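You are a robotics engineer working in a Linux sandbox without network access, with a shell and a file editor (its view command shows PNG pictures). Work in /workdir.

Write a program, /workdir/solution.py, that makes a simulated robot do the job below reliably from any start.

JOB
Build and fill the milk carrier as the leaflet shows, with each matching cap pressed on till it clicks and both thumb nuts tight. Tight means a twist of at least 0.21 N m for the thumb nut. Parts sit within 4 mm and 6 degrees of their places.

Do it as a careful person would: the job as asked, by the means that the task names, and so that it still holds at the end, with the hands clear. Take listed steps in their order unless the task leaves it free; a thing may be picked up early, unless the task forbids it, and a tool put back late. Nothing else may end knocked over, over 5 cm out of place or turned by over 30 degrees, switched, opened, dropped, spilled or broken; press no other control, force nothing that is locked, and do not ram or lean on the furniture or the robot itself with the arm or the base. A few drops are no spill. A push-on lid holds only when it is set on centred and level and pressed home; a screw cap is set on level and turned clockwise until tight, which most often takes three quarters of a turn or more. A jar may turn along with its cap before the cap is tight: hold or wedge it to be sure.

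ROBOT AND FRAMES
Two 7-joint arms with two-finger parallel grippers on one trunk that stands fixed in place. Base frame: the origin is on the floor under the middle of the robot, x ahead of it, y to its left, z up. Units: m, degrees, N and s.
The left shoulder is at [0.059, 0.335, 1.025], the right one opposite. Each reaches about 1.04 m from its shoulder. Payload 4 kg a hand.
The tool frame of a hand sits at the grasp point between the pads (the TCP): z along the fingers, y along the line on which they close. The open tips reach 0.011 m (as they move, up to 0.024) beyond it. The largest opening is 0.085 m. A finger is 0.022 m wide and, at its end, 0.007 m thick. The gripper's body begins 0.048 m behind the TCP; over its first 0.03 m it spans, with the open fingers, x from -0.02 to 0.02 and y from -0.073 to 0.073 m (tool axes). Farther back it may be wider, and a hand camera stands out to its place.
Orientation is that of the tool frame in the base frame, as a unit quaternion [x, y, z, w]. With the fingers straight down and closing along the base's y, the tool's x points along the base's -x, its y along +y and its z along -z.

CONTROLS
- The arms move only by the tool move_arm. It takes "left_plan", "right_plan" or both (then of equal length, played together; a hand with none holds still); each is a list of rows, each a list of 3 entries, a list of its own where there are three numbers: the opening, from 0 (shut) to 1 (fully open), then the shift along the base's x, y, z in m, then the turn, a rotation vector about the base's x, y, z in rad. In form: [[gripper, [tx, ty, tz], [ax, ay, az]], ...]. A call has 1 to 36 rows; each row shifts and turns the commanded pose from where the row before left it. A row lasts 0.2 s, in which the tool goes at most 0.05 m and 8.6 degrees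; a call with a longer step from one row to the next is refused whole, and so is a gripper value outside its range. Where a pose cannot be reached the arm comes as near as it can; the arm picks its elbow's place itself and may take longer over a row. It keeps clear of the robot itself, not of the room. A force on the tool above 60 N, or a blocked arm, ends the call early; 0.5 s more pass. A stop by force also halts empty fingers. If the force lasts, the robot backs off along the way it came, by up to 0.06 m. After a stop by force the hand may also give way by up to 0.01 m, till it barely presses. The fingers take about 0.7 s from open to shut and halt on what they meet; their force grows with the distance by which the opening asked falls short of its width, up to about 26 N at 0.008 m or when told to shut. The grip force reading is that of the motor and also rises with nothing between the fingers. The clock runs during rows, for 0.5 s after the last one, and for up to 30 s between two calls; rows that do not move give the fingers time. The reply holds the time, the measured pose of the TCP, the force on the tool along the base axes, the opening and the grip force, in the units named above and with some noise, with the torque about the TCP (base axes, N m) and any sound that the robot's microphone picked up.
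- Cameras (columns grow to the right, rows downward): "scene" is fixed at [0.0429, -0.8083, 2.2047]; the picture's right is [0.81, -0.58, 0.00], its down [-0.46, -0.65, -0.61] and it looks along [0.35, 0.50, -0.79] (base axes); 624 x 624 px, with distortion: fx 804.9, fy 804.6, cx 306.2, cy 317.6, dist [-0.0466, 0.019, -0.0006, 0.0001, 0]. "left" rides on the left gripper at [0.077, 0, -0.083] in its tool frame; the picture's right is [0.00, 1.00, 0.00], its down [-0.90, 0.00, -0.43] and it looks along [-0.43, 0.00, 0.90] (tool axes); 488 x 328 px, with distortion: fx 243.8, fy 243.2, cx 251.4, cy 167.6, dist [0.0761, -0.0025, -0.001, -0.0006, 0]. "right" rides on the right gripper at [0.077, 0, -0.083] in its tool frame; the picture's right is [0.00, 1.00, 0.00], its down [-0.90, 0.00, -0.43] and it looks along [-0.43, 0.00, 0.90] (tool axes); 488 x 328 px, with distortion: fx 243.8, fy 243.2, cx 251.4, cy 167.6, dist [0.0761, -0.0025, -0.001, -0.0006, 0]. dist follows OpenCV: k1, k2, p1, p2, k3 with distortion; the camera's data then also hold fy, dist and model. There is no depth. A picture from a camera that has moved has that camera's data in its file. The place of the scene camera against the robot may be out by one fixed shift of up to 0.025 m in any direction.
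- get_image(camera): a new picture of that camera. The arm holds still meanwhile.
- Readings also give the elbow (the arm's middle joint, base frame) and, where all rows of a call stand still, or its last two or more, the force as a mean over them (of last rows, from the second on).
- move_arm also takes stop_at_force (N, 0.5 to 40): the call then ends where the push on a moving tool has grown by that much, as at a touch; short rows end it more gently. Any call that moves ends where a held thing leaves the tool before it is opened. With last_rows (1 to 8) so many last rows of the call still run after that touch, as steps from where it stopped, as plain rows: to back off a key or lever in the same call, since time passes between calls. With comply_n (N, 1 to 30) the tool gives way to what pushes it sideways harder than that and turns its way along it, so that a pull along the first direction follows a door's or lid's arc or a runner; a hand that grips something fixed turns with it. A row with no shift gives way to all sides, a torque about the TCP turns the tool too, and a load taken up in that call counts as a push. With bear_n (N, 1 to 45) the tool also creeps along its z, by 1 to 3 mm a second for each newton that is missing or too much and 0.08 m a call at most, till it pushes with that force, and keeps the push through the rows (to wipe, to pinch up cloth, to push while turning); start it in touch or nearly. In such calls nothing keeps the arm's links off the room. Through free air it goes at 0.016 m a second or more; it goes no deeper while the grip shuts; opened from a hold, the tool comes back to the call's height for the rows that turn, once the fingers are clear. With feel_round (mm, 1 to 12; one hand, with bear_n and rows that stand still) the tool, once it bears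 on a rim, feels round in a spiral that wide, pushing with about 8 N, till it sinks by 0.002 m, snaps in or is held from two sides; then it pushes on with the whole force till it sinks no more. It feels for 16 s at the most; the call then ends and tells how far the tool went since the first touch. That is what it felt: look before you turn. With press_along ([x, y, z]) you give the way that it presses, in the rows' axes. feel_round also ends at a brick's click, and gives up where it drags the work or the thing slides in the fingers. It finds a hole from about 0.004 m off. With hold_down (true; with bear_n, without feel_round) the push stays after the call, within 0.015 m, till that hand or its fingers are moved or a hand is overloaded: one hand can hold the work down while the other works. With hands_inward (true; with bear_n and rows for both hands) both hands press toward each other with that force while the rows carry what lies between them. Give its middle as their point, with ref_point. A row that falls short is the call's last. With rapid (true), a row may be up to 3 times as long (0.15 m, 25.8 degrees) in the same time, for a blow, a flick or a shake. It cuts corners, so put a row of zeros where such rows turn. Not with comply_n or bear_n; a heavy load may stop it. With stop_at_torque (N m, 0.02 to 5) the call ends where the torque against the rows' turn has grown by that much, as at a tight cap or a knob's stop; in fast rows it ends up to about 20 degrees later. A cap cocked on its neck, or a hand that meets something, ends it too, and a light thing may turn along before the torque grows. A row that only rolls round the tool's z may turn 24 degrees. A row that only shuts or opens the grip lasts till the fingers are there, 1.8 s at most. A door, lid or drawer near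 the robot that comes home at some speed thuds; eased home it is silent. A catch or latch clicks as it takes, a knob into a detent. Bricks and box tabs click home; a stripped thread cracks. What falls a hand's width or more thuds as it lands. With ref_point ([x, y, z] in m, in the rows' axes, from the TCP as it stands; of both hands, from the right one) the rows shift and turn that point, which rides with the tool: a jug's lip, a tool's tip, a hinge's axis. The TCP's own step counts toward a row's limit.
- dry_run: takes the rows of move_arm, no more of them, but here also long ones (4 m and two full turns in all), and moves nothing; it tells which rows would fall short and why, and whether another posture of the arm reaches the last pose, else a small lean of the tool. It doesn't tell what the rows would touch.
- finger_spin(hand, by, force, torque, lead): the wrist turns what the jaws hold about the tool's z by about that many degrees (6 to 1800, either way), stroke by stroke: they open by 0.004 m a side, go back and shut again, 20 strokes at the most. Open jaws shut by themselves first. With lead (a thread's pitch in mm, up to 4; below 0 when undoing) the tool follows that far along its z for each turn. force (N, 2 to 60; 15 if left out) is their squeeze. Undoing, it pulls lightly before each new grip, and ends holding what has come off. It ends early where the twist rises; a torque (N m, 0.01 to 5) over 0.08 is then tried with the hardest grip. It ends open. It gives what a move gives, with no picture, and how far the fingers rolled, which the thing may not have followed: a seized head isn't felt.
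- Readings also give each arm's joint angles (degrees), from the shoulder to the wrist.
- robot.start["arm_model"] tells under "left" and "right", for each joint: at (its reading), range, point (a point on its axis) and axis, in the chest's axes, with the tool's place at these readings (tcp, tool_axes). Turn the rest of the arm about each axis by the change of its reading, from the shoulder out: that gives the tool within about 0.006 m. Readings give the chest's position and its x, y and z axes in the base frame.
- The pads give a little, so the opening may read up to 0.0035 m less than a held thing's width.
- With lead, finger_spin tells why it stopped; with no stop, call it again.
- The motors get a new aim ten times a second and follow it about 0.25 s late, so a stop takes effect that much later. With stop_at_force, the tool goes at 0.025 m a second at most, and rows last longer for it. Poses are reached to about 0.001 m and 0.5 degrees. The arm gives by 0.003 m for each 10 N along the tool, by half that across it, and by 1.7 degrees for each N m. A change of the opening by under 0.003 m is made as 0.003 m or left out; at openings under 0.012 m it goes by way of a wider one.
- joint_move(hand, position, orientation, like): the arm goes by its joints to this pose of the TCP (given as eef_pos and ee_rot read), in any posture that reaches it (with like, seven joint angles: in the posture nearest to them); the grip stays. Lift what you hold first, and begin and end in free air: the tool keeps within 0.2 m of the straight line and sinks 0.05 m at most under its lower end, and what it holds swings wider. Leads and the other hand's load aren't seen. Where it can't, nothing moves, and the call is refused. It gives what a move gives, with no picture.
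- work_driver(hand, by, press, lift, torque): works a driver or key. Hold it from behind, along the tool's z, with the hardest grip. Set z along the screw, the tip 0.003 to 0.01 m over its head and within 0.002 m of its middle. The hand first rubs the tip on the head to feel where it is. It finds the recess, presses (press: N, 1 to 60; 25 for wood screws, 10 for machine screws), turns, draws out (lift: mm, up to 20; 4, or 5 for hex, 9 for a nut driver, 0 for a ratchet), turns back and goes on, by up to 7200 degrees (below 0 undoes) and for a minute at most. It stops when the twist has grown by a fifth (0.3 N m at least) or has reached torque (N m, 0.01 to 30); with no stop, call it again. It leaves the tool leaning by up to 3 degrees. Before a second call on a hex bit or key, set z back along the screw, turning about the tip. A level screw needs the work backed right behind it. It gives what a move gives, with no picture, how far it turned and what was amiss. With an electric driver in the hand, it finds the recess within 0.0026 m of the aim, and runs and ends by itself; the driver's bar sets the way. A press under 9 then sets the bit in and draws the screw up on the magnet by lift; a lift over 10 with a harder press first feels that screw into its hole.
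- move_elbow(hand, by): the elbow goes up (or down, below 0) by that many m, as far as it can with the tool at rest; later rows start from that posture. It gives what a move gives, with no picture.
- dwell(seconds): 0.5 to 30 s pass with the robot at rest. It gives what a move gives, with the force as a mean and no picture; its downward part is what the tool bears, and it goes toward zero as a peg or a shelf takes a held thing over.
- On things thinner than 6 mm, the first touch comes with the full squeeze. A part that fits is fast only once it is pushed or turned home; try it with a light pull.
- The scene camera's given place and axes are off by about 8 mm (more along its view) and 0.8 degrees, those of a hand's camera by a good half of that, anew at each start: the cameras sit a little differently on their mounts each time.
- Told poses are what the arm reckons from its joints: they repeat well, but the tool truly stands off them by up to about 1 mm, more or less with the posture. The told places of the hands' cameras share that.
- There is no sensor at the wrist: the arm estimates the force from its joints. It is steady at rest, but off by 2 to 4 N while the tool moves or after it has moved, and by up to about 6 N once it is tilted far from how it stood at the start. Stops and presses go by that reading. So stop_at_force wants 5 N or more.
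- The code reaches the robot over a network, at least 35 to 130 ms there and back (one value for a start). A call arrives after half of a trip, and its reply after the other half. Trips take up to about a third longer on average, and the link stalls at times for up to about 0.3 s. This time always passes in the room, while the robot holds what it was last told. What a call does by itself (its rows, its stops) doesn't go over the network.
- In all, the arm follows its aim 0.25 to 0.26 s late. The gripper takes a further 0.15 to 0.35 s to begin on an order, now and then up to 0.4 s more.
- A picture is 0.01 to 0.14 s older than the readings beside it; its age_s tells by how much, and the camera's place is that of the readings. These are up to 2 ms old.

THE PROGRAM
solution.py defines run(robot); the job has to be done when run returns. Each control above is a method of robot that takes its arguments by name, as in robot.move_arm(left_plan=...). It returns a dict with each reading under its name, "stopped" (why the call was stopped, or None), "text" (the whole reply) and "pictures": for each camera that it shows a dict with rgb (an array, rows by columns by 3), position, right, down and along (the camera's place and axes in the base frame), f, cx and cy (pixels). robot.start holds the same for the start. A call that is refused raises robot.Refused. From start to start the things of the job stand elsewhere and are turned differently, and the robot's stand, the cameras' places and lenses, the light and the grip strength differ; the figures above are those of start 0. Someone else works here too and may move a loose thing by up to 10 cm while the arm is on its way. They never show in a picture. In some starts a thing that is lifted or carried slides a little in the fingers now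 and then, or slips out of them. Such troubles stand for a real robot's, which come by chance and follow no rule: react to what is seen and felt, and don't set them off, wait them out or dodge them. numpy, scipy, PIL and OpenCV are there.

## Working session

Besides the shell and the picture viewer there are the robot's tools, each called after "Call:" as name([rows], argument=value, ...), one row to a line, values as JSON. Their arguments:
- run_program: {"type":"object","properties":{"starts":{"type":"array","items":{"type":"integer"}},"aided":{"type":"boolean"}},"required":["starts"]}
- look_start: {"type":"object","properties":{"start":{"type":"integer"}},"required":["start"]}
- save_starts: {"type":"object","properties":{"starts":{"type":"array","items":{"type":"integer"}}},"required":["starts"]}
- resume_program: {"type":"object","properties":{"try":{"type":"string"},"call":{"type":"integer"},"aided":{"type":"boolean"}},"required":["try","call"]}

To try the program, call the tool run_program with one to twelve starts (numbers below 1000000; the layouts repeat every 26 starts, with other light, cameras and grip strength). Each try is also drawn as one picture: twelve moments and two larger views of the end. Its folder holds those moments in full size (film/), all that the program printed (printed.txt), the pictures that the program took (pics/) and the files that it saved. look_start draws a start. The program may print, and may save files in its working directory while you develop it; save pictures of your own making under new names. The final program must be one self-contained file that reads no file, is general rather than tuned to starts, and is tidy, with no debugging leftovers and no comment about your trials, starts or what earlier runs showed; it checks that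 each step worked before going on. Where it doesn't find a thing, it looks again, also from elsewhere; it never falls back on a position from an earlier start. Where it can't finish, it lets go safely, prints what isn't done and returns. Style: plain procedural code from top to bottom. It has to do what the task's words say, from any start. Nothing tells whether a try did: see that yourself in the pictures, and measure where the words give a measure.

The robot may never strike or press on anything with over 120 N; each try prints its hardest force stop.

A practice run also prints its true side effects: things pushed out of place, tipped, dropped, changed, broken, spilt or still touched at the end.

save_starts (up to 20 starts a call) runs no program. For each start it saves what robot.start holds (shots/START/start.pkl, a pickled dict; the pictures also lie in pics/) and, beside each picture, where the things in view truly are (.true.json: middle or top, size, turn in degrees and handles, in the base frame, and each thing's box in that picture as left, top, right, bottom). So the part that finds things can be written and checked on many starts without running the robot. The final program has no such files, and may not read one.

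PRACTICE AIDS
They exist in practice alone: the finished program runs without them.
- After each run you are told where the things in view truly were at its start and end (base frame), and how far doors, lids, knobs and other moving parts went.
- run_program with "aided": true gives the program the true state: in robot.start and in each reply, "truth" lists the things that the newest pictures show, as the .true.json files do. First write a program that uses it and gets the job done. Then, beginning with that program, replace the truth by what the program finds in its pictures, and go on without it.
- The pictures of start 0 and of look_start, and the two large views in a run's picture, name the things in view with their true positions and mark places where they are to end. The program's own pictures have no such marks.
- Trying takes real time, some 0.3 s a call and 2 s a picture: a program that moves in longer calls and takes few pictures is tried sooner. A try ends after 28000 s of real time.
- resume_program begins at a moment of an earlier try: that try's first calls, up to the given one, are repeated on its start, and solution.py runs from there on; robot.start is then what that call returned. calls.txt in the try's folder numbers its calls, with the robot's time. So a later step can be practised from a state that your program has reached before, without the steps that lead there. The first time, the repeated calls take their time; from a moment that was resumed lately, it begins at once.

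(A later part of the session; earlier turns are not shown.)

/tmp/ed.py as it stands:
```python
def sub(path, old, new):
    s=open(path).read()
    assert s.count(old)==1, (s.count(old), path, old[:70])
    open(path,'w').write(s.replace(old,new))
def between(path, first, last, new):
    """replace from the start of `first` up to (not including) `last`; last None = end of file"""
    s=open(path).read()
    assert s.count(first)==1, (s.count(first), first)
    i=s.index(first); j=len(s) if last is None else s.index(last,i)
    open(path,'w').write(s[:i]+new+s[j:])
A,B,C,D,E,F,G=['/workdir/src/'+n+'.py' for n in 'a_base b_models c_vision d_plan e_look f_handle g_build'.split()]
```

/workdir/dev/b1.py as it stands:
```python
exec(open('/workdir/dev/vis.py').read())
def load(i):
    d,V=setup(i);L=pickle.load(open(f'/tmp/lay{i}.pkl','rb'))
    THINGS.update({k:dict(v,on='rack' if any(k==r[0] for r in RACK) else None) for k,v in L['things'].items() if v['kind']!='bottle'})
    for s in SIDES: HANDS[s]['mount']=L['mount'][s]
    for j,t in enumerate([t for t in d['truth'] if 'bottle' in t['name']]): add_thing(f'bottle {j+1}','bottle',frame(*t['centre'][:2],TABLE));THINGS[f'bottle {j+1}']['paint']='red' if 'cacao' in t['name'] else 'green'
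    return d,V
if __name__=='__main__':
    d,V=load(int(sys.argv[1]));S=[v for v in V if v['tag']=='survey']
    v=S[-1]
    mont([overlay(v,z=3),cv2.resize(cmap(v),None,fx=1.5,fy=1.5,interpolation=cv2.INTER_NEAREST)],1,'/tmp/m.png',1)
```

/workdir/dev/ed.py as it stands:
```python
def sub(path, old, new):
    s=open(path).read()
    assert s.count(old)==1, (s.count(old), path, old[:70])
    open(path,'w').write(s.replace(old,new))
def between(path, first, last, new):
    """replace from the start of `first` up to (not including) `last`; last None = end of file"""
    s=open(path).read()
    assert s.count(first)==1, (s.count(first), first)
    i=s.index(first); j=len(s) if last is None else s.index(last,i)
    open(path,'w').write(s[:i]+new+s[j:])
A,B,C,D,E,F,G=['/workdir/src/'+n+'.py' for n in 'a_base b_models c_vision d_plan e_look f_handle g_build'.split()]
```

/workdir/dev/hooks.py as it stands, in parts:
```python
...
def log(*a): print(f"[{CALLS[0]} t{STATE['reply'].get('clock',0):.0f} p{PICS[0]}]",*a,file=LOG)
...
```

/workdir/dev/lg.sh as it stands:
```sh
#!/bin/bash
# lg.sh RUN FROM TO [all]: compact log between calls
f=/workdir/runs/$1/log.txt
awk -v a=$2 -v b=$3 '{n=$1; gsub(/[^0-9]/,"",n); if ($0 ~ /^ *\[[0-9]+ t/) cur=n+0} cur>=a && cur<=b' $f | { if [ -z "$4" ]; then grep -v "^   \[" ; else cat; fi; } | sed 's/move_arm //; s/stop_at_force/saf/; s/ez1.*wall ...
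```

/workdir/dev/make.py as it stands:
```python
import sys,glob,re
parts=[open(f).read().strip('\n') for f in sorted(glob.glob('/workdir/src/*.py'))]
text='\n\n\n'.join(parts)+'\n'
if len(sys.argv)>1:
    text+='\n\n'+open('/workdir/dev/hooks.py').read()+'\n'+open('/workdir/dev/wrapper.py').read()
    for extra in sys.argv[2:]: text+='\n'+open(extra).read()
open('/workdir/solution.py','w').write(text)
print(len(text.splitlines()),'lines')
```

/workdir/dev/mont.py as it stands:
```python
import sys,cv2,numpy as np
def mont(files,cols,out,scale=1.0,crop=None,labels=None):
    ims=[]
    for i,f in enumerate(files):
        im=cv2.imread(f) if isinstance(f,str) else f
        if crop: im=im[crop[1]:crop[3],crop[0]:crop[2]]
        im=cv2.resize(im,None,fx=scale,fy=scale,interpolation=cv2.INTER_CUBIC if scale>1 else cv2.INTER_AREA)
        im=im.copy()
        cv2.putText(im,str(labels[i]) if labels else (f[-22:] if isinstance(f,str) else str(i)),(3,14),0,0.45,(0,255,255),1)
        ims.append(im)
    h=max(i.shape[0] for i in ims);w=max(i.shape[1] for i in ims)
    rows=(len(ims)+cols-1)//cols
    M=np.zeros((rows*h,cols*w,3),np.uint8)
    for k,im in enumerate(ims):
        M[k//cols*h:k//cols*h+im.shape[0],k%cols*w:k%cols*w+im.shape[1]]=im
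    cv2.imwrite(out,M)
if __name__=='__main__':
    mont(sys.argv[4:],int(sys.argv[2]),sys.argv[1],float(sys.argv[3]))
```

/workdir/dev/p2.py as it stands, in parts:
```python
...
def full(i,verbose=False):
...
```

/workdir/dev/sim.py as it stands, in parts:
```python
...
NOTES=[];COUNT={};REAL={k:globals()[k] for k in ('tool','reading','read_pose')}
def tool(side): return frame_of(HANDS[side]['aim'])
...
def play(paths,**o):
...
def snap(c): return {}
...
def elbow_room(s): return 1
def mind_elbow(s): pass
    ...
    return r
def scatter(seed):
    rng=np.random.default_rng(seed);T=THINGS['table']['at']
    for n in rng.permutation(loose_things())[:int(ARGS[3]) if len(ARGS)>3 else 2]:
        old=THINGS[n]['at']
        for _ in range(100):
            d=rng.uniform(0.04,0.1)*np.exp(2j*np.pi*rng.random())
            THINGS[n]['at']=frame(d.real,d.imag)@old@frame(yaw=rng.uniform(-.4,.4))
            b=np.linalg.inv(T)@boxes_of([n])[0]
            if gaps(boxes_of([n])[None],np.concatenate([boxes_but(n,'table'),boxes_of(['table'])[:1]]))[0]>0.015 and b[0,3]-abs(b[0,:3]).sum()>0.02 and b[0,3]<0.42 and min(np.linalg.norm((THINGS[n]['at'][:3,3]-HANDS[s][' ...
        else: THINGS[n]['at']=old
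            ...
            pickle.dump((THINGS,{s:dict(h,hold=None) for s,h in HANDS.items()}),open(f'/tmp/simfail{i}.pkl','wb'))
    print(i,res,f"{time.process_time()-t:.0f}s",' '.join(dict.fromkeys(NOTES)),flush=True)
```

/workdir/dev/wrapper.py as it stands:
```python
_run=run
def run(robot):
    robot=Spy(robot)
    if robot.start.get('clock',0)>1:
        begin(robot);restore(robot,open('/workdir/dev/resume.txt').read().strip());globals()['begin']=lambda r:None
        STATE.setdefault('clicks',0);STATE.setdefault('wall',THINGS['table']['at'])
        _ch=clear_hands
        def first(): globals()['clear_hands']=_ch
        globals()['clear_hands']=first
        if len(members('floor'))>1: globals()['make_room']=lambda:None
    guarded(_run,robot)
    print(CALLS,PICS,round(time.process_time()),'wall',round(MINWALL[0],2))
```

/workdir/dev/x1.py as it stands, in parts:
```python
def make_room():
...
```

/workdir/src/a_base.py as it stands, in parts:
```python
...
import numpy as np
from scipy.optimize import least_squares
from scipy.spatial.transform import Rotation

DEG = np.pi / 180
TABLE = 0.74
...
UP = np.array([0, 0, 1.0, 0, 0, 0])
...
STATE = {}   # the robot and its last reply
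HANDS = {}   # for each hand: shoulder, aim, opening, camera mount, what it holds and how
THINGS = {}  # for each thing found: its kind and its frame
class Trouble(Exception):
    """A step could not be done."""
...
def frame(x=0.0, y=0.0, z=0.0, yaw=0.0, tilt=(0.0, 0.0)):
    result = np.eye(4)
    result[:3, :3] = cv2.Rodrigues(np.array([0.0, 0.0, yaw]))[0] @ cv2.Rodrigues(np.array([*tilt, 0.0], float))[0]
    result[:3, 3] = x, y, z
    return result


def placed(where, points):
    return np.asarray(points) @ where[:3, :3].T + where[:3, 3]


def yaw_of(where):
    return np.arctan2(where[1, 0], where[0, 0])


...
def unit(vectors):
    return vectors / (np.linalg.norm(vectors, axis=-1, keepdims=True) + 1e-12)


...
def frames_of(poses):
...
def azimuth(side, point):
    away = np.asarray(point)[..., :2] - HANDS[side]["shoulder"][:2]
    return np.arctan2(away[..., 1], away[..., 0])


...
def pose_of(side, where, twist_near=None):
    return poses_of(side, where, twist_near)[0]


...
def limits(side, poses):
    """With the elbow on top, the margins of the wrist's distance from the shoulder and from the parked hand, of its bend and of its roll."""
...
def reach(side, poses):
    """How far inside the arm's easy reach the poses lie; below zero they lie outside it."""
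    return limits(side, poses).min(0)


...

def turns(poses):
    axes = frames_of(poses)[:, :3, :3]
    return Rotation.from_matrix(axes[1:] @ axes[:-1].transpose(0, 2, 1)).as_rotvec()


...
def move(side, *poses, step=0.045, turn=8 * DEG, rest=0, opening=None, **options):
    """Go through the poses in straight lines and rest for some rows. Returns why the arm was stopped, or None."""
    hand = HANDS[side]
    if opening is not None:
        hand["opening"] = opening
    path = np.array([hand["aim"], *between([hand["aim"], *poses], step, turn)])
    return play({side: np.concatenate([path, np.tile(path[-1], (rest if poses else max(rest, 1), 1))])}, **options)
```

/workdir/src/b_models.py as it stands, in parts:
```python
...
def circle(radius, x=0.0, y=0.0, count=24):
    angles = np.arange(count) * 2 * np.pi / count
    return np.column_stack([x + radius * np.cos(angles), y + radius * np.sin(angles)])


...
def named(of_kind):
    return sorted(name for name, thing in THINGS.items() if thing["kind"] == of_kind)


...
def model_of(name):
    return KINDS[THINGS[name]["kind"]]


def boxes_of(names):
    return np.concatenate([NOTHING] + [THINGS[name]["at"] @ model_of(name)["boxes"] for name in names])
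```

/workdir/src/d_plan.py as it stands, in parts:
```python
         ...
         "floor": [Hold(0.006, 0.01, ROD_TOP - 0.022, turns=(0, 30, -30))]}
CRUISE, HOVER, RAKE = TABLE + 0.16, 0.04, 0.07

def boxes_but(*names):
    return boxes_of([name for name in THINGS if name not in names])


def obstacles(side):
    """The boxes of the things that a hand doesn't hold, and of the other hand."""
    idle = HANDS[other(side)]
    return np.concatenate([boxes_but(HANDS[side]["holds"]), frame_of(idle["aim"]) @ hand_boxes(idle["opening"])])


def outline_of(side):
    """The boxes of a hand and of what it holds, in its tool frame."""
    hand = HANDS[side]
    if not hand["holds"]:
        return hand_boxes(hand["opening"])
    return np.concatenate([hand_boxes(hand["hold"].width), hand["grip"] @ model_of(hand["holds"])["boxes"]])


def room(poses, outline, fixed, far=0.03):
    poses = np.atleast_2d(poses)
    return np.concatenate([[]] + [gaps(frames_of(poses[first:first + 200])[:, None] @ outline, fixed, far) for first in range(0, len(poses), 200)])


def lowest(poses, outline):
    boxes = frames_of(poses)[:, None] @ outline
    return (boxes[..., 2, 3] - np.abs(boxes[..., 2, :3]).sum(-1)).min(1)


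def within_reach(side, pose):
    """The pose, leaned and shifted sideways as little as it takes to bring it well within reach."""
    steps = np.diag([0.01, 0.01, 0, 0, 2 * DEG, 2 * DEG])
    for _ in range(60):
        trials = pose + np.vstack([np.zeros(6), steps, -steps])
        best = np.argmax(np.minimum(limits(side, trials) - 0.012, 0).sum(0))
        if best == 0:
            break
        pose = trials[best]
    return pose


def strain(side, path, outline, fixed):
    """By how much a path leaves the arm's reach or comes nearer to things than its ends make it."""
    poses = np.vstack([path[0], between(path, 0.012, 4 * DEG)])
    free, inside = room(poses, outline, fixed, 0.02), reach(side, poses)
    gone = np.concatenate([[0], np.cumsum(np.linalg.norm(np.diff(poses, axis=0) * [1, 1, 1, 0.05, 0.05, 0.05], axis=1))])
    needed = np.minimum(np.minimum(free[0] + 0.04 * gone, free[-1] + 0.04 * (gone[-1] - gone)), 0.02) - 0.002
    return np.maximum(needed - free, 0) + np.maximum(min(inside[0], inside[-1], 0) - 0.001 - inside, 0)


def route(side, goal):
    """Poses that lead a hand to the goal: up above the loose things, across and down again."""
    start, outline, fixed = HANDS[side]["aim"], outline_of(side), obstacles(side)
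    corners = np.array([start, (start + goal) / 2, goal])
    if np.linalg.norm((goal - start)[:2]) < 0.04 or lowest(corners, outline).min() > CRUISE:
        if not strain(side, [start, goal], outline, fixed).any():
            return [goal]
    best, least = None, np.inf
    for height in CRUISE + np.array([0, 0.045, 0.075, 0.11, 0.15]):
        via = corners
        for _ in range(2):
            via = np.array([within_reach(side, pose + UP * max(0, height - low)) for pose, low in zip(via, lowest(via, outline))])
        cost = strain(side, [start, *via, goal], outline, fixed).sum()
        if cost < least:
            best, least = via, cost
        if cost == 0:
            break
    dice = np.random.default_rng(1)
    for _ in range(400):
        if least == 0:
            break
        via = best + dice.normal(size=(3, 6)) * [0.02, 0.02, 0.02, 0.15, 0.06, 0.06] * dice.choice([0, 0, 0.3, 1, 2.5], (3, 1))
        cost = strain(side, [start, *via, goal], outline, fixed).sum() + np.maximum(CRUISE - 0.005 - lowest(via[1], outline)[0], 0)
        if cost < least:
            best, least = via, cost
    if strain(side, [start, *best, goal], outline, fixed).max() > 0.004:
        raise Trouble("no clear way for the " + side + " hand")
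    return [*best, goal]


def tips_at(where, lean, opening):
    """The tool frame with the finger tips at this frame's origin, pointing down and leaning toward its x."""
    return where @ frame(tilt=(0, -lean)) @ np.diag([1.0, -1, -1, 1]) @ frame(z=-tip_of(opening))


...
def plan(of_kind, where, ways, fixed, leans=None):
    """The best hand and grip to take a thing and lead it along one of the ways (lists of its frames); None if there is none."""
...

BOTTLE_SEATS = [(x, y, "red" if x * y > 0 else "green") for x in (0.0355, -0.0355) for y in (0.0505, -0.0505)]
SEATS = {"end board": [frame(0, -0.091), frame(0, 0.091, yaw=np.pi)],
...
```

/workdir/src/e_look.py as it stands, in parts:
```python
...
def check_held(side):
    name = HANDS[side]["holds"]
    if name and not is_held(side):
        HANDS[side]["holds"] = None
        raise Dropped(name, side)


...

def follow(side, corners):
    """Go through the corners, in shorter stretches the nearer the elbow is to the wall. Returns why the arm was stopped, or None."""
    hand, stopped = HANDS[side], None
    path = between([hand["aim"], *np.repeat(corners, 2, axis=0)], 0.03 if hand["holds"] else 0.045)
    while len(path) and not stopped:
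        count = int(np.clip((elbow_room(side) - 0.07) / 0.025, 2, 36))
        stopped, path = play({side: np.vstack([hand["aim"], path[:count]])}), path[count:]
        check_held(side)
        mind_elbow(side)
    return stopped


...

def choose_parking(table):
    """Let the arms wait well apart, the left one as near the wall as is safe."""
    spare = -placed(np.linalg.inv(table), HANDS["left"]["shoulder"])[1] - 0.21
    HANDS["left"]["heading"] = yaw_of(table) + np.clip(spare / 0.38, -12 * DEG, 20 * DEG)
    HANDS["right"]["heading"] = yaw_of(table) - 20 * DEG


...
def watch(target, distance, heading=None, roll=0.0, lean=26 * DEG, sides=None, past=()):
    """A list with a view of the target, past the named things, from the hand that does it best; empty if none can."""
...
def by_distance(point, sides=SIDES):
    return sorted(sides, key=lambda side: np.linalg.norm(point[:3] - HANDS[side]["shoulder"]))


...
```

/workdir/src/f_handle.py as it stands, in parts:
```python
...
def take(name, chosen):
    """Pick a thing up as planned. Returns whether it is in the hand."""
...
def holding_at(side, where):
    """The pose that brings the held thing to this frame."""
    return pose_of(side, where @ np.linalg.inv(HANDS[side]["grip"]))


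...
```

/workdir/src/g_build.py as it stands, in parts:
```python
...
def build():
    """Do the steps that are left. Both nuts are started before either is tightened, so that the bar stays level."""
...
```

View /tmp/m.png

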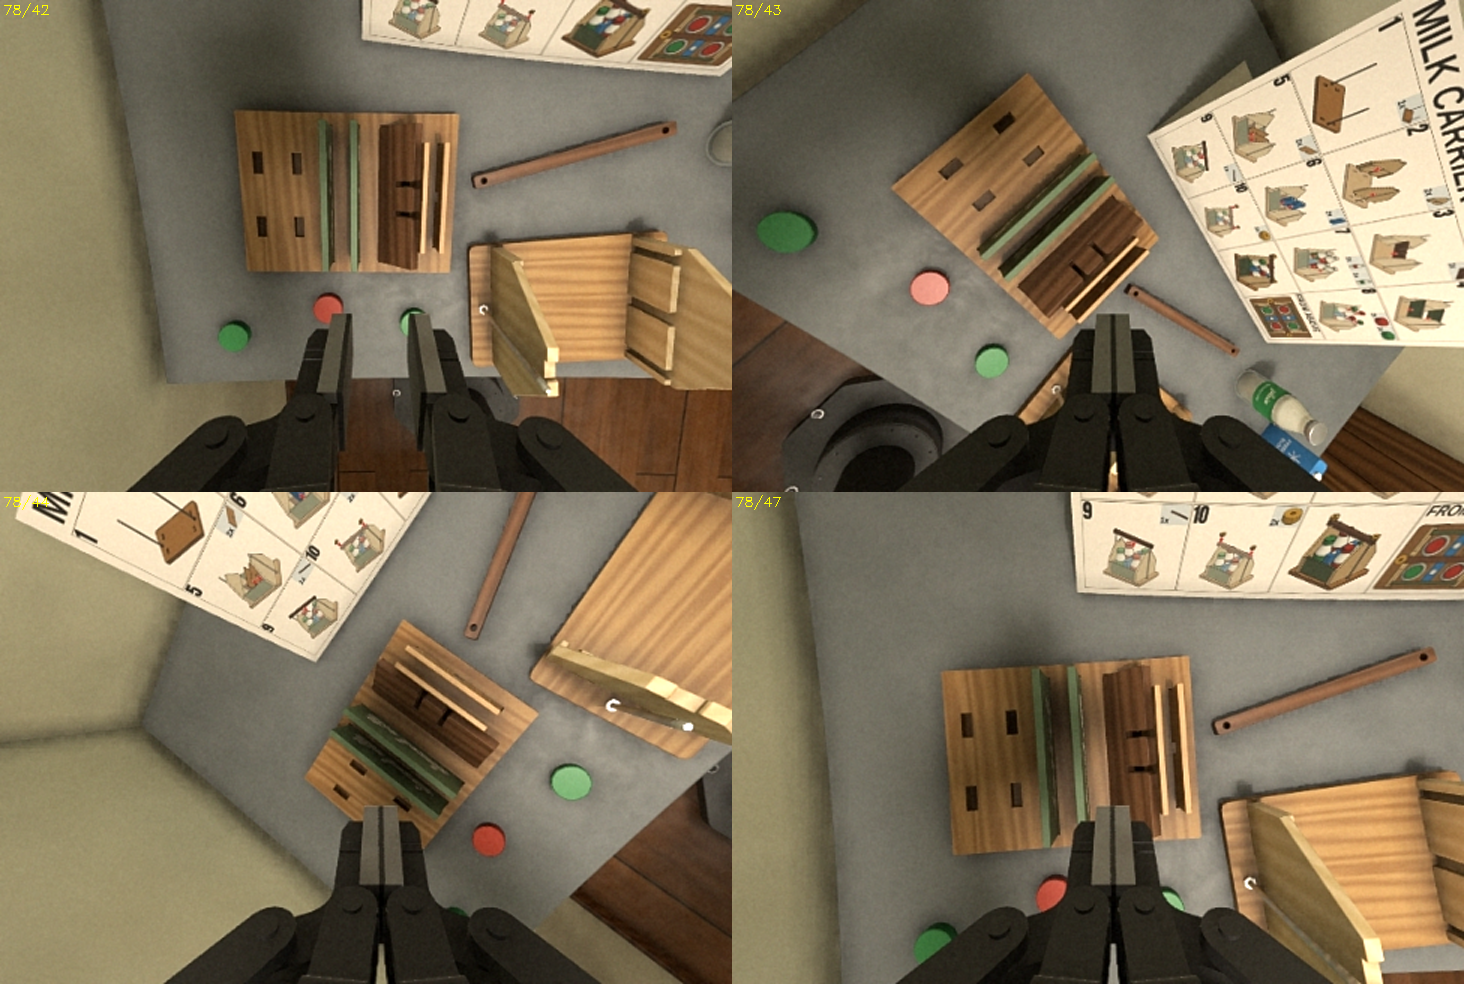

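```bash
cd /workdir; cp -r src bak/src_026; rm -rf runs/01[4-9]_* runs/021_* runs/022_* runs/023_*; python3 - <<'E'
exec(open('/workdir/dev/ed.py').read())
sub(A,'from scipy.optimize import least_squares\n','from scipy.optimize import least_squares\nfrom scipy.sparse import csr_matrix\nfrom scipy.sparse.csgraph import dijkstra\n')
sub(A,'''def turns(poses):''','''def gone(poses):
    """The length of the way up to each pose, with turns counted as the way of a point on a part's rim."""
    return np.concatenate([[0], np.cumsum(np.linalg.norm(np.diff(poses, axis=0) * [1, 1, 1, 0.15, 0.15, 0.15], axis=1))])


def evenly(poses, step):
    """Poses at even steps along the way through these, after the first one, starting and ending gently."""
    way = gone(poses)
    times = np.linspace(0, 1, int(way[-1] / step) + 4)
    speeds = np.minimum(np.minimum(times[1:], 1 - times[:-1]) * len(times), 3)
    return np.column_stack([np.interp(np.cumsum(speeds) / speeds.sum() * way[-1], way, values) for values in np.transpose(poses)])


def turns(poses):''')
sub(D,'CRUISE, HOVER, RAKE = TABLE + 0.16, 0.04, 0.07','CRUISE, HOVER, RAKE, MARGIN = TABLE + 0.16, 0.04, 0.07, 0.024')
sub(D,'''    gone = np.concatenate([[0], np.cumsum(np.linalg.norm(np.diff(poses, axis=0) * [1, 1, 1, 0.05, 0.05, 0.05], axis=1))])
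    needed = np.minimum(np.minimum(free[0] + 0.04 * gone, free[-1] + 0.04 * (gone[-1] - gone)), 0.02) - 0.002
''','''    way = gone(poses * [1, 1, 1, 0.3, 0.3, 0.3])
    needed = np.minimum(np.minimum(free[0] + 0.04 * way, free[-1] + 0.04 * (way[-1] - way)), 0.02) - 0.002
''')
sub(D,'''def tips_at(''','''def lowered(poses, outline, fixed, needed):
    """The poses at the least heights at which they have the room needed, and how far that is above their heights over the bare table."""
    poses = poses + UP * (TABLE + needed - lowest(poses, outline))[:, None]
    blocked, rise = np.flatnonzero(room(poses, outline, fixed) < needed), np.zeros(len(poses))
    rise[blocked] = 0.32
    for step in 0.32 / 2 ** np.arange(1, 7):
        rise[blocked] -= step * (room(poses[blocked] + UP * (rise[blocked, None] - step), outline, fixed) >= needed[blocked])
    return poses + UP * rise[:, None], rise


def hazard(places, rise):
    """How badly a thing would fare if it slipped there: worse from high up, worse on top of others, worst near the table's edge."""
    inside = placed(np.linalg.inv(THINGS["table"]["at"]), places)[:, 0]
    return 1 + 2 * (rise > 0) + rise / 0.04 + np.maximum(0.12 - inside, 0) / 0.02


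def cheapest(places, costs, first, last):
    """The numbers of the nodes on the cheapest way through a grid with these places and costs per length; None if there is none."""
    number = np.arange(costs.size).reshape(costs.shape)
    pairs = [(number[1:], number[:-1]), (number[:, 1:], number[:, :-1]), (number[1:, 1:], number[:-1, :-1]), (number[1:, :-1], number[:-1, 1:])]
    a, b = (np.concatenate([pair[k].ravel() for pair in pairs]) for k in (0, 1))
    weights = np.linalg.norm(places[a] - places[b], axis=1) * (costs.flat[a] + costs.flat[b])
    before = dijkstra(csr_matrix((weights + 1e-9, (a, b)), (costs.size,) * 2), False, last, True)[1]
    nodes = [first]
    while nodes[-1] not in (last, -9999):
        nodes.append(before[nodes[-1]])
    return nodes if nodes[-1] == last else None


def low_route(side, goal):
    """Poses that lead a loaded hand to the goal as low as is clear, and where it can over the open table; None if there are none."""
    start, outline, fixed = HANDS[side]["aim"], outline_of(side), obstacles(side)
    across = np.array([*unit(np.cross(UP[:3], (goal - start)[:3])), 0, 0, 0])
    grid = np.vstack([start, between([start, goal], 0.02, 6 * DEG)])[:, None] + np.arange(-10, 11)[:, None] * 0.02 * across
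    poses, ends = grid.reshape(-1, 6), np.array([start, goal])
    away = np.linalg.norm((poses[:, None] - ends) * [1, 1, 0, 0.1, 0.1, 0.1], axis=2)
    poses, rise = lowered(poses, outline, fixed, np.minimum((room(ends, outline, fixed) - 0.001 + 0.3 * away).min(1), MARGIN))
    costs = hazard((frames_of(poses) @ HANDS[side]["grip"])[:, :3, 3], rise) + np.maximum(0.01 - reach(side, poses), 0) * 1000
    nodes = cheapest(poses[:, :3], np.where(rise < 0.32, costs, np.inf).reshape(grid.shape[:2]), 10, len(poses) - 11)
    if nodes is None:
        return None
    path = np.vstack([start, poses[nodes], goal])
    path[2:-2, :2] = (path[1:-3, :2] + 2 * path[2:-2, :2] + path[3:-1, :2]) / 4
    way = gone(path * [1, 1, 0, 1, 1, 1])
    path[1:-1, 2] = (path[:, 2] - 2 * np.maximum(np.abs(way[1:-1, None] - way) - 0.015, 0)).max(1)
    path[2:-2] = [pose if reach(side, pose)[0] > 0.002 else within_reach(side, pose, 0.003) for pose in path[2:-2]]
    return path if strain(side, path, outline, fixed).max() < 0.006 else None


def tips_at(''')
sub(D,'''def within_reach(side, pose):''','''def within_reach(side, pose, margin=0.012):''')
sub(D,"limits(side, trials) - 0.012, 0)","limits(side, trials) - margin, 0)")
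sub(D,'''    """Poses that lead a hand to the goal: up above the loose things, across and down again."""''','''    """The corners of a way to the goal: up above the loose things, across and down again."""''')
between(E,'def follow(side, corners):','def choose_parking','''def follow(side, path):
    """Go along the path, in shorter stretches the nearer the elbow is to the wall. Returns why the arm was stopped, or None."""
    hand, stopped = HANDS[side], None
    while len(path) and not stopped:
        count = int(np.clip((elbow_room(side) - 0.07) / (0.012 if hand["holds"] else 0.025), 2, 36))
        stopped, path = play({side: np.vstack([hand["aim"], path[:count]])}), path[count:]
        check_held(side)
        mind_elbow(side)
    return stopped


def path_to(side, goal):
    """The steps to a pose: brisk ones for an empty hand, short ones for a loaded hand, so that a thing that slips isn't flung."""
    hand = HANDS[side]
    if not hand["holds"]:
        return between([hand["aim"], *np.repeat(route(side, goal), 2, axis=0)])
    corners = low_route(side, goal) if gone([hand["aim"], goal] * (1 - UP))[-1] > 0.04 else None
    return evenly(np.array([hand["aim"], *route(side, goal)]) if corners is None else corners, 0.016)


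def go(side, goal, opening=None):
    """Travel to a pose through free air."""
    if opening is not None:
        HANDS[side]["opening"] = opening
    for _ in range(3):
        stopped = follow(side, path_to(side, goal))
        if not stopped:
            if not HANDS[side]["holds"]:
                HANDS[side]["aim"] = goal + 0.3 * (pose_of(side, tool(side), goal[3]) - goal)
            return
        move(side, within_reach(side, HANDS[side]["aim"] + 0.02 * UP), step=0.01)
    raise Trouble(f"the {side} arm was held up: {stopped}")


''')
s=open('/workdir/dev/sim.py').read()
s=s.replace("def scatter(seed):","""_lr=low_route;ROUTES=[]
def low_route(side,goal):
    t=time.process_time();r=_lr(side,goal);COUNT['lrt']=max(COUNT.get('lrt',0),time.process_time()-t)
    if r is None: NOTES.append('HIGH:'+HANDS[side]['holds'].replace(' ',''))
    else:
        g=HANDS[side]['grip'];p=evenly(r,0.016);ROUTES.append((HANDS[side]['holds'],frames_of(p)@g,lowest(p,g@model_of(HANDS[side]['holds'])['boxes'])-TABLE,{n:dict(t) for n,t in THINGS.items()}))
    return r
def scatter(seed):""").replace('''f"{time.process_time()-t:.0f}s"''','''f"{time.process_time()-t:.0f}s lr{COUNT.get('lrt',0):.1f}"''')
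open('/workdir/dev/sim.py','w').write(s)
E
cat dev/sim2.sh; OMP_NUM_THREADS=1 python3 dev/sim.py 0,8,15 1
```

```text
#!/bin/bash
cd /workdir; export OMP_NUM_THREADS=1
python3 dev/sim.py 0 2 $@ > /tmp/s0.txt 2>&1 &
python3 dev/sim.py 1 2 $@ > /tmp/s1.txt 2>&1
wait
cat /tmp/s0.txt /tmp/s1.txt | sort -n | cut -c1-420 | tail -40
0 ok 51s lr1.7 A:cap4 A:nut2 F rake |
8 ok 47s lr2.2 | A:nut2
15 ok 42s lr2.1 A:bottle2 |
```

```bash
cd /workdir; cat > dev/routes.py <<'E'
import sys;L=sys.argv[1];sys.argv=['x','-'];exec(open('/workdir/dev/sim.py').read())
from mont import mont
def top(s=700):
    T=np.linalg.inv(THINGS['table']['at']);im=np.full((int(.56*s),int(1.05*s),3),60,np.uint8)
    px=lambda c:np.c_[-c[:,1]*s+10,(.52-c[:,0])*s].astype(np.int32)
    for n,t in THINGS.items():
        for b in boxes_of([n])[:4]:
            c=(T@b@np.array(list(itertools.product((-1,1),(-1,1),(-1,1),(1,)))).T).T
            cv2.polylines(im,[cv2.convexHull(px(c))],True,(160,160,160),1)
    return im,lambda p:px(placed(T,p))
ims=[]
for i in map(int,L.split(',')):
    ROUTES.clear();start(i);make_room();n0=len(ROUTES);build();print(i,NOTES)
    for kinds in (('end board','long divider','side board','short divider'),('block','bottle'),('cap','bar','nut')):
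        rs=[r for r in ROUTES[n0:] if r[3][r[0]]['kind'] in kinds]
        THINGS.clear();THINGS.update(rs[0][3]);im,px=top()
        for name,fr_,low,_ in rs:
            p=px(fr_[:,:3,3]);col=cv2.applyColorMap(np.clip(low/0.25*255,0,255).astype(np.uint8),cv2.COLORMAP_JET)[:,0]
            for q,c in zip(p,col): cv2.circle(im,tuple(map(int,q)),2,tuple(map(int,c)),-1)
            print(name[:5],len(p),int(low.max()*1000),end='; ')
        ims.append(im);print()
mont(ims,2,'/tmp/m.png',1)
E
OMP_NUM_THREADS=1 python3 dev/routes.py 0,8
```

```text
0 ['A:cap4', 'A:nut2', 'F', 'rake']
end b 38 104; end b 43 104; long  36 234; side  39 233; side  37 234; short 31 234; short 23 124; 
block 39 234; block 34 134; bottl 30 156; bottl 43 234; bottl 34 183; bottl 35 234; 
cap 3 45 199; cap 2 32 208; cap 4 38 234; cap 1 31 234; bar 1 24 234; nut 2 31 232; nut 1 33 233; 
8 ['A:nut2']
end b 38 104; end b 52 104; long  37 164; side  33 124; side  37 208; short 32 122; short 31 122; 
block 34 152; block 24 119; bottl 41 149; bottl 45 173; bottl 51 148; bottl 31 184; 
cap 1 46 199; cap 4 44 205; cap 3 53 202; cap 2 29 199; bar 1 42 234; nut 1 24 234; nut 2 20 35; nut 2 31 230; 
```

View /tmp/m.png

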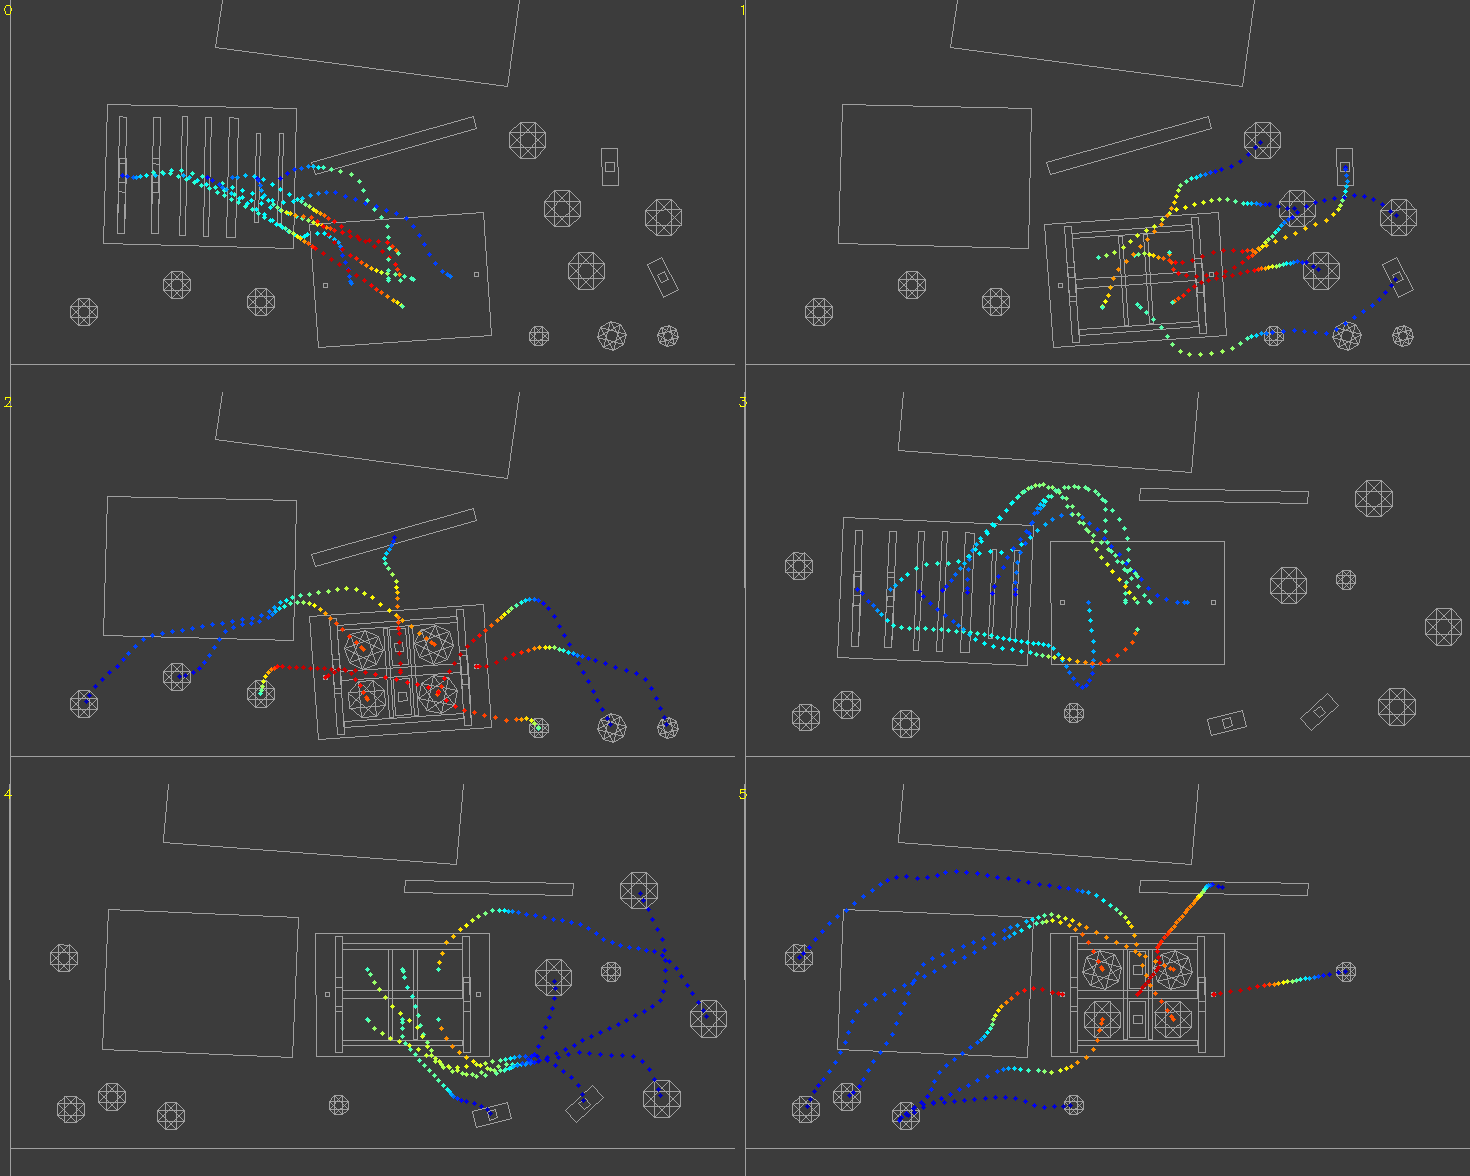

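```bash
cd /workdir; python3 - <<'E'
exec(open('/workdir/dev/ed.py').read())
sub(D,"return 1 + 2 * (rise > 0) + rise / 0.04 + np.maximum(0.12 - inside, 0) / 0.02","return 1 + 4 * (rise > 0) + rise / 0.04 + (np.maximum(0.11 - inside, 0) / 0.022) ** 2")
sub(D,"path[:, 2] - 2 * np.maximum","path[:, 2] - 5 * np.maximum")
sub(D,"np.arange(-10, 11)[:, None] * 0.02","np.arange(-12, 13)[:, None] * 0.02")
sub(D,"10, len(poses) - 11)","12, len(poses) - 13)")
sub(D,"for x in (0.0355, -0.0355) for y in (0.0505, -0.0505)]","for x in (-0.0355, 0.0355) for y in (0.0505, -0.0505)]")
E
OMP_NUM_THREADS=1 python3 dev/routes.py 1,12; grep CHECKPOINT runs/025_start79/log.txt | head -8; grep CHECKPOINT runs/025_start83/log.txt | head -4
```

```text
1 ['A:block1', 'A:cap4', 'A:nut2', 'F', 'rake', 'A:nut1']
end b 37 104; end b 43 103; long  34 234; side  35 232; side  38 233; short 31 234; short 31 234; 
block 31 212; block 45 149; bottl 35 234; bottl 42 234; bottl 39 149; bottl 45 234; 
cap 1 29 234; cap 4 23 208; cap 3 31 208; cap 2 38 199; bar 1 25 234; nut 2 27 234; nut 1 23 35; nut 1 32 234; 
12 ['HIGH:longdivider']
end b 43 104; end b 58 169; side  37 121; side  38 207; short 29 143; short 31 147; 
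block 33 113; block 26 161; bottl 20 147; bottl 33 149; bottl 43 141; bottl 29 183; 
cap 2 38 199; cap 4 32 208; cap 1 27 199; cap 3 31 199; bar 1 47 271; nut 2 28 233; nut 1 32 234; 
[47 t94 p15] CHECKPOINT 47 survey
[69 t131 p19] CHECKPOINT 69 aside
[88 t167 p23] CHECKPOINT 88 aside
[104 t195 p27] CHECKPOINT 104 aside
[127 t244 p34] CHECKPOINT 127 room
[150 t283 p38] CHECKPOINT 150 seated end board
[179 t325 p42] CHECKPOINT 179 seated end board
[209 t367 p47] CHECKPOINT 209 seated long divider
[47 t93 p15] CHECKPOINT 47 survey
[63 t123 p19] CHECKPOINT 63 aside
[78 t153 p23] CHECKPOINT 78 aside
[105 t214 p31] CHECKPOINT 105 room
```

View /tmp/m.png

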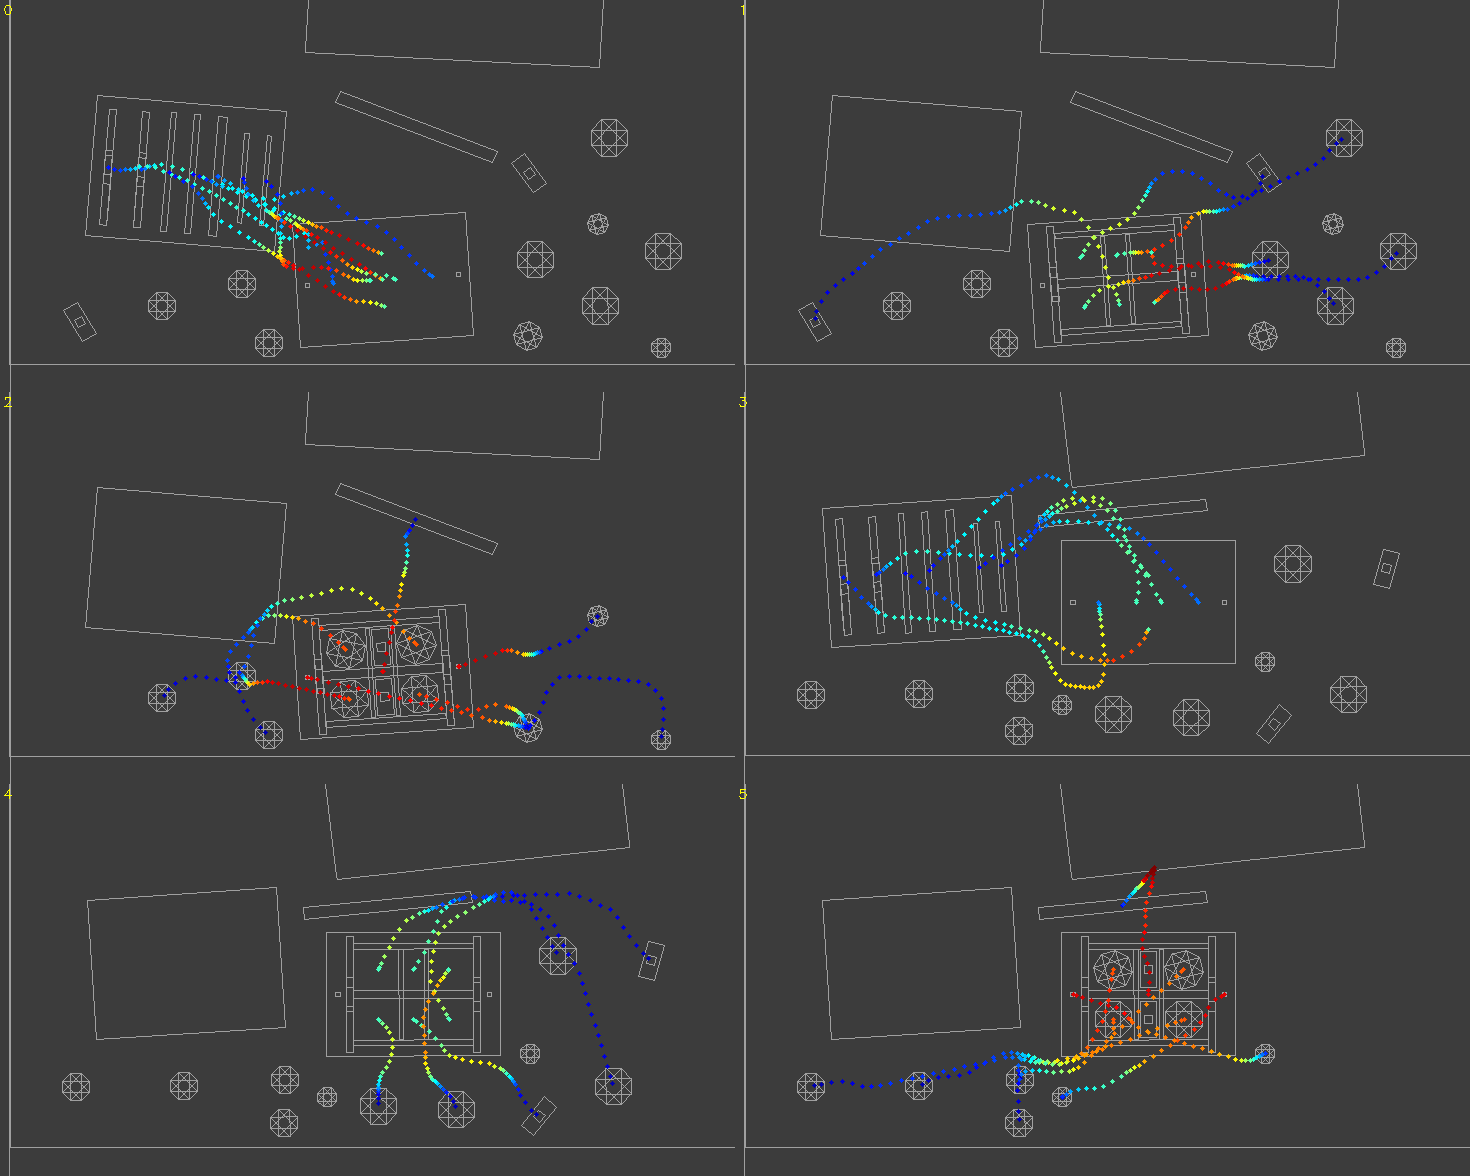

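```bash
cd /workdir; cat > dev/x2.py <<'E'
def around(middle,d):
    az=azimuth(by_distance(middle,STATE['sides'])[0],middle)
    return [v for h,l in ((0,26),(0,55),(80,52),(-80,52),(0,0)) for v in watch(middle,d,az+h*DEG,lean=l*DEG)]
def make_room():
    T=THINGS['table']['at'];out=[]
    def drop(name,key,way,d=0.25):
        w=THINGS[name]['at'];k=THINGS[name]['kind']
        c=plan(k,w,[[way(w)]],boxes_but(name))
        if not c or not take(name,c): out.append(name+' x');return
        s=c['side'];go(s,holding_at(s,c['way'][-1]))
        at=THINGS[name]['at'];HANDS[s]['holds']=None;move(s,opening=min(c['hold'].width+0.03,0.085),rest=4);h=STATE['reply'].get('heard')
        move(s,HANDS[s]['aim']+0.06*UP)
        snap('scene');snap(s)
        ts=[t for t in STATE.get('truth',[]) if key in t['name']]
        t=min(ts,key=lambda t:np.linalg.norm(np.array(t['centre'][:2])-at[:2,3])-0.002*t['tilt']) if ts else None
        log('TRUTH',name,t,h);m=np.array(t['centre'] if t else [*at[:2,3],TABLE])
        n0=PICS[0];STATE['ceiling']=TABLE+(0.2 if d>0.26 else 0.12);around(m,d);STATE['ceiling']=CRUISE
        log('SET',name,n0+1,PICS[0]);out.append((name,n0+1,PICS[0],t and t['tilt'],h))
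        THINGS[name]['at']=frame(*m[:2],TABLE,yaw_of(at))
    tilt=lambda w,z,a,yaw=0:frame(*w[:2,3],z+TABLE,yaw)@frame(tilt=(0,a*DEG))@frame(yaw=yaw_of(w)-yaw)
    caps=sorted(named('cap'),key=lambda n:-THINGS[n]['at'][0,3]);bottles=sorted(named('bottle'),key=lambda n:-THINGS[n]['at'][0,3])
    drop(named('nut')[0],'nut',lambda w:tilt(w,0.1,40))
    drop(caps[0],'cap',lambda w:tilt(w,0.1,-75))
    drop(caps[1],'cap',lambda w:tilt(w,0.06,-70))
    drop(bottles[0],'bottle',lambda w:tilt(w,0.22,0))
    drop(max(named('block'),key=lambda n:THINGS[n]['at'][0,3]),'block',lambda w:frame(z=0.03)@w@frame(tilt=(25*DEG,0)))
    F=THINGS['floor']['at'];R=THINGS['rack']['at']
    drop('short divider 1','short',lambda w:F@frame(0.0,-0.04,0.12,40*DEG),0.3)
    drop('side board 1','side',lambda w:T@frame(0.1,-0.2,0.06,80*DEG,(10*DEG,0)),0.3)
    drop('end board 1','end',lambda w:R@frame(0,0.02,0.115,10*DEG),0.33)
    drop(bottles[1],'bottle',lambda w:tilt(w,0.025,-35))
    print(out);raise ValueError
E
echo /workdir/runs/025_start79/ck/127.pkl > dev/resume.txt; python3 dev/make.py dev dev/x2.py; ls runs/025_start79 | head -20
```

```text
2119 lines
calls.txt
ck
film
film.png
log.txt
pics
printed.txt
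solution.py
v
```

Call:
resume_program(try="025_start79", call=127, aided=true)

```text
start 79: the program ran to its end; ended at 627 s after 217 calls; force stops 0; side effects: none; picture: runs/027_start79/film.png
truly, at the start (base frame, m): carrier floor middle [0.714, -0.01, 0.844], turned -94.0 degrees; end board middle [0.765, 0.395, 0.835], turned -95.0 degrees; side board middle [0.757, 0.304, 0.78], turned -5.0 degrees; short divider middle [0.749, 0.198, 0.775], turned -95.0 degrees; freezer block middle [0.537, 0.012, 0.792], turned -137.0 degrees; end board middle [0.761, 0.347, 0.835], turned -95.0 degrees; side board middle [0.755, 0.27, 0.78], turned -5.0 degrees; short divider middle [0.746, 0.167, 0.775], turned -95.0 degrees; freezer block middle [0.756, -0.21, 0.792], turned 126.0 degrees; long divider middle [0.752, 0.234, 0.775], turned -5.0 degrees; handle bar middle [0.861, -0.057, 0.748], turned -92.0 degrees; plain milk bottle middle [0.632, -0.219, 0.81], turned -82.0 degrees; cacao milk bottle middle [0.566, -0.312, 0.81], turned 36.0 degrees; cacao milk bottle middle [0.806, -0.325, 0.81], turned -79.0 degrees; plain milk bottle middle [0.644, -0.402, 0.81], turned -4.0 degrees; thumb nut middle [0.569, 0.09, 0.748], turned -23.0 degrees
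truly, at the end (base frame, m): carrier floor middle [0.605, -0.001, 0.844], turned -86.0 degrees; end board middle [0.765, 0.395, 0.835], turned -95.0 degrees; side board middle [0.757, 0.304, 0.78], turned -5.0 degrees; short divider middle [0.749, 0.198, 0.775], turned -95.0 degrees; freezer block middle [0.545, 0.431, 0.792], turned 0.0 degrees; end board middle [0.761, 0.347, 0.835], turned -95.0 degrees; side board middle [0.755, 0.27, 0.78], turned -5.0 degrees; short divider middle [0.746, 0.167, 0.775], turned -95.0 degrees; freezer block middle [0.756, -0.21, 0.792], turned 126.0 degrees; long divider middle [0.752, 0.234, 0.775], turned -5.0 degrees; handle bar middle [0.796, 0.003, 0.748], turned -85.0 degrees; plain milk bottle middle [0.632, -0.219, 0.81], turned -82.0 degrees; cacao milk bottle middle [0.566, -0.312, 0.81], turned 36.0 degrees; cacao milk bottle middle [0.806, -0.326, 0.81], turned -79.0 degrees; plain milk bottle middle [0.644, -0.402, 0.81], turned -4.0 degrees; thumb nut middle [0.684, -0.309, 0.748], turned -54.0 degrees
TROUBLE 233 no clear way for the right hand
FA cap 1 238
FA cap 2 246
FA bottle 2 255
TROUBLE 263 the right arm was held up: fell short
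FA cap 1 276
TROUBLE 296 no clear way for the right hand
FA bottle 2 335
TROUBLE 343 the right arm was held up: fell short
Not finished: the right arm was held up: fell short. Not in place: 2 x end board, 1 x long divider, 2 x side board, 2 x short divider, 2 x block, 4 x bottle, 4 x cap, 1 x bar, 2 x nut. The thumb nuts are not known to be tight.
[344] [82] 34 wall 0.05
```

```bash
cd /workdir; grep -n "TRUTH\|SET\|TAKE\|took\|TROUBLE" runs/027_start79/log.txt | cut -c1-220 | head -20; grep -B1 -A1 "File" runs/027_start79/trace.txt | grep File | head -14 | cut -c1-100;  dev/lg.sh 027_start79 222 233 a
```

```text
1:[127 t244 p34] TAKE cap 1 left 15.4 grip [2.5, 9.2, 27.0] rot[128.8, 98.8, -28.6] to [597.4, 199.5, 840.0] rot[102.0, -13.4, -132.9]
12:[137 t261 p36] took True
18:[144 t276 p38] TRUTH cap 1 None None
46:[176 t332 p43] SET cap 1 39 43
47:[176 t332 p43] TAKE cap 2 left 13.2 grip [-3.7, -13.9, 26.2] rot[-88.3, 115.0, 32.1] to [566.2, 314.3, 800.0] rot[-9.2, -69.6, 13.1]
55:[184 t345 p45] took True
59:[189 t353 p47] TRUTH cap 2 None None
83:[217 t400 p52] SET cap 2 48 52
84:[217 t400 p52] TAKE bottle 2 right 21.4 grip [-11.6, 0.0, 143.1] rot[173.9, 0.0, 46.6] to [805.9, -325.3, 960.0] rot[0.0, 0.0, 0.0]
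93:[224 t414 p53] took True
97:[229 t420 p55] TRUTH bottle 2 {'name': 'cacao milk bottle', 'centre': [0.806, -0.325, 0.81], 'size': [0.054, 0.054, 0.14], 'yaw': -79.0, 'tilt': 0, 'foot_top_z': [0.74, 0.88]} thud
100:[233 t428 p57] TROUBLE no clear way for the right hand
103:[234 t439 p57] TAKE cap 1 left 15.1 grip [-6.7, -6.7, 27.0] rot[-59.8, 144.5, 13.3] to [597.6, 199.7, 840.0] rot[-30.0, -70.7, 39.1]
112:[242 t450 p59] took False
113:[242 t450 p59] TAKE cap 2 right 14.5 grip [-11.2, -11.2, 25.6] rot[-140.8, -58.3, -58.3] to [565.5, 313.8, 800.0] rot[-23.2, -67.3, 33.1]
123:[251 t469 p61] took False
124:[251 t469 p61] TAKE bottle 2 right 21.4 grip [-11.6, 0.0, 143.1] rot[173.9, 0.0, 46.6] to [805.7, -325.6, 960.0] rot[0.0, 0.0, -0.1]
131:[257 t479 p63] took False
132:[257 t479 p63] TAKE block 1 right 14.5 grip [0.0, 13.1, 96.1] rot[104.1, -104.1, 37.9] to [756.0, -209.8, 770.0] rot[24.2, 7.9, 35.6]
139:[263 t487 p63] TROUBLE the right arm was held up: fell short
  File "solution.py", line 2085, in run
  File "solution.py", line 2045, in guarded
  File "solution.py", line 1956, in run
  File "solution.py", line 2112, in make_room
  File "solution.py", line 2104, in drop
  File "solution.py", line 2090, in around
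  File "solution.py", line 1186, in watch
  File "solution.py", line 1157, in travel
  File "solution.py", line 1134, in go
  File "solution.py", line 1124, in path_to
  File "solution.py", line 2016, in g
  File "solution.py", line 940, in route
  File "solution.py", line 2072, in _tr
   [222 t411] right 10 {'saf': 8} pos[794.2,-325.4,883.2] F[-2.1,1.2,-0.1] op47.3 j7 30.2   
   [223 t412] right 2 {} pos[794.2,-325.4,883.3] F[-2.2,1.2,-0.1] op32.5 j7 30.2   
   [224 t414] right 3 {'saf': 20} pos[794.4,-325.1,895.5] F[-2.7,2.1,-6.2] op32.5 j7 29   
[224 t414 p53] took True
   [225 t417] right 16 {} pos[794.7,-325.9,1103.3] F[0.1,1.2,-4.7] op32.5 j7 15.6   
   [226 t419] right 4 {} pos[794.8,-325.7,1103.7] F[-0.9,1.2,0.2] op62.9 j7 15.5   {'heard': 'thud'}
   [227 t420] right 2 {} pos[794.5,-325.7,1163] F[-0.3,1,-1] op62.9 j7 10.4   
[229 t420 p55] TRUTH bottle 2 {'name': 'cacao milk bottle','centre': [0.806,-0.325,0.81],'size': [0.054,0.054,0.14],'yaw': -79,'tilt': 0,'foot_top_z': [0.74,0.88]} thud
   [230 t425] right 19 {} pos[733.2,-325.8,1016.9] F[-1.6,1.2,0.2] op0 j7 23.2   
   [232 t428] right 12 {} pos[719.9,-276.3,916.6] F[-2.3,2.8,-0.2] op0 j7 -19.1   
[233 t428 p57] TROUBLE no clear way for the right hand
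[233 t428 p57] CHECKPOINT 233 trouble
```

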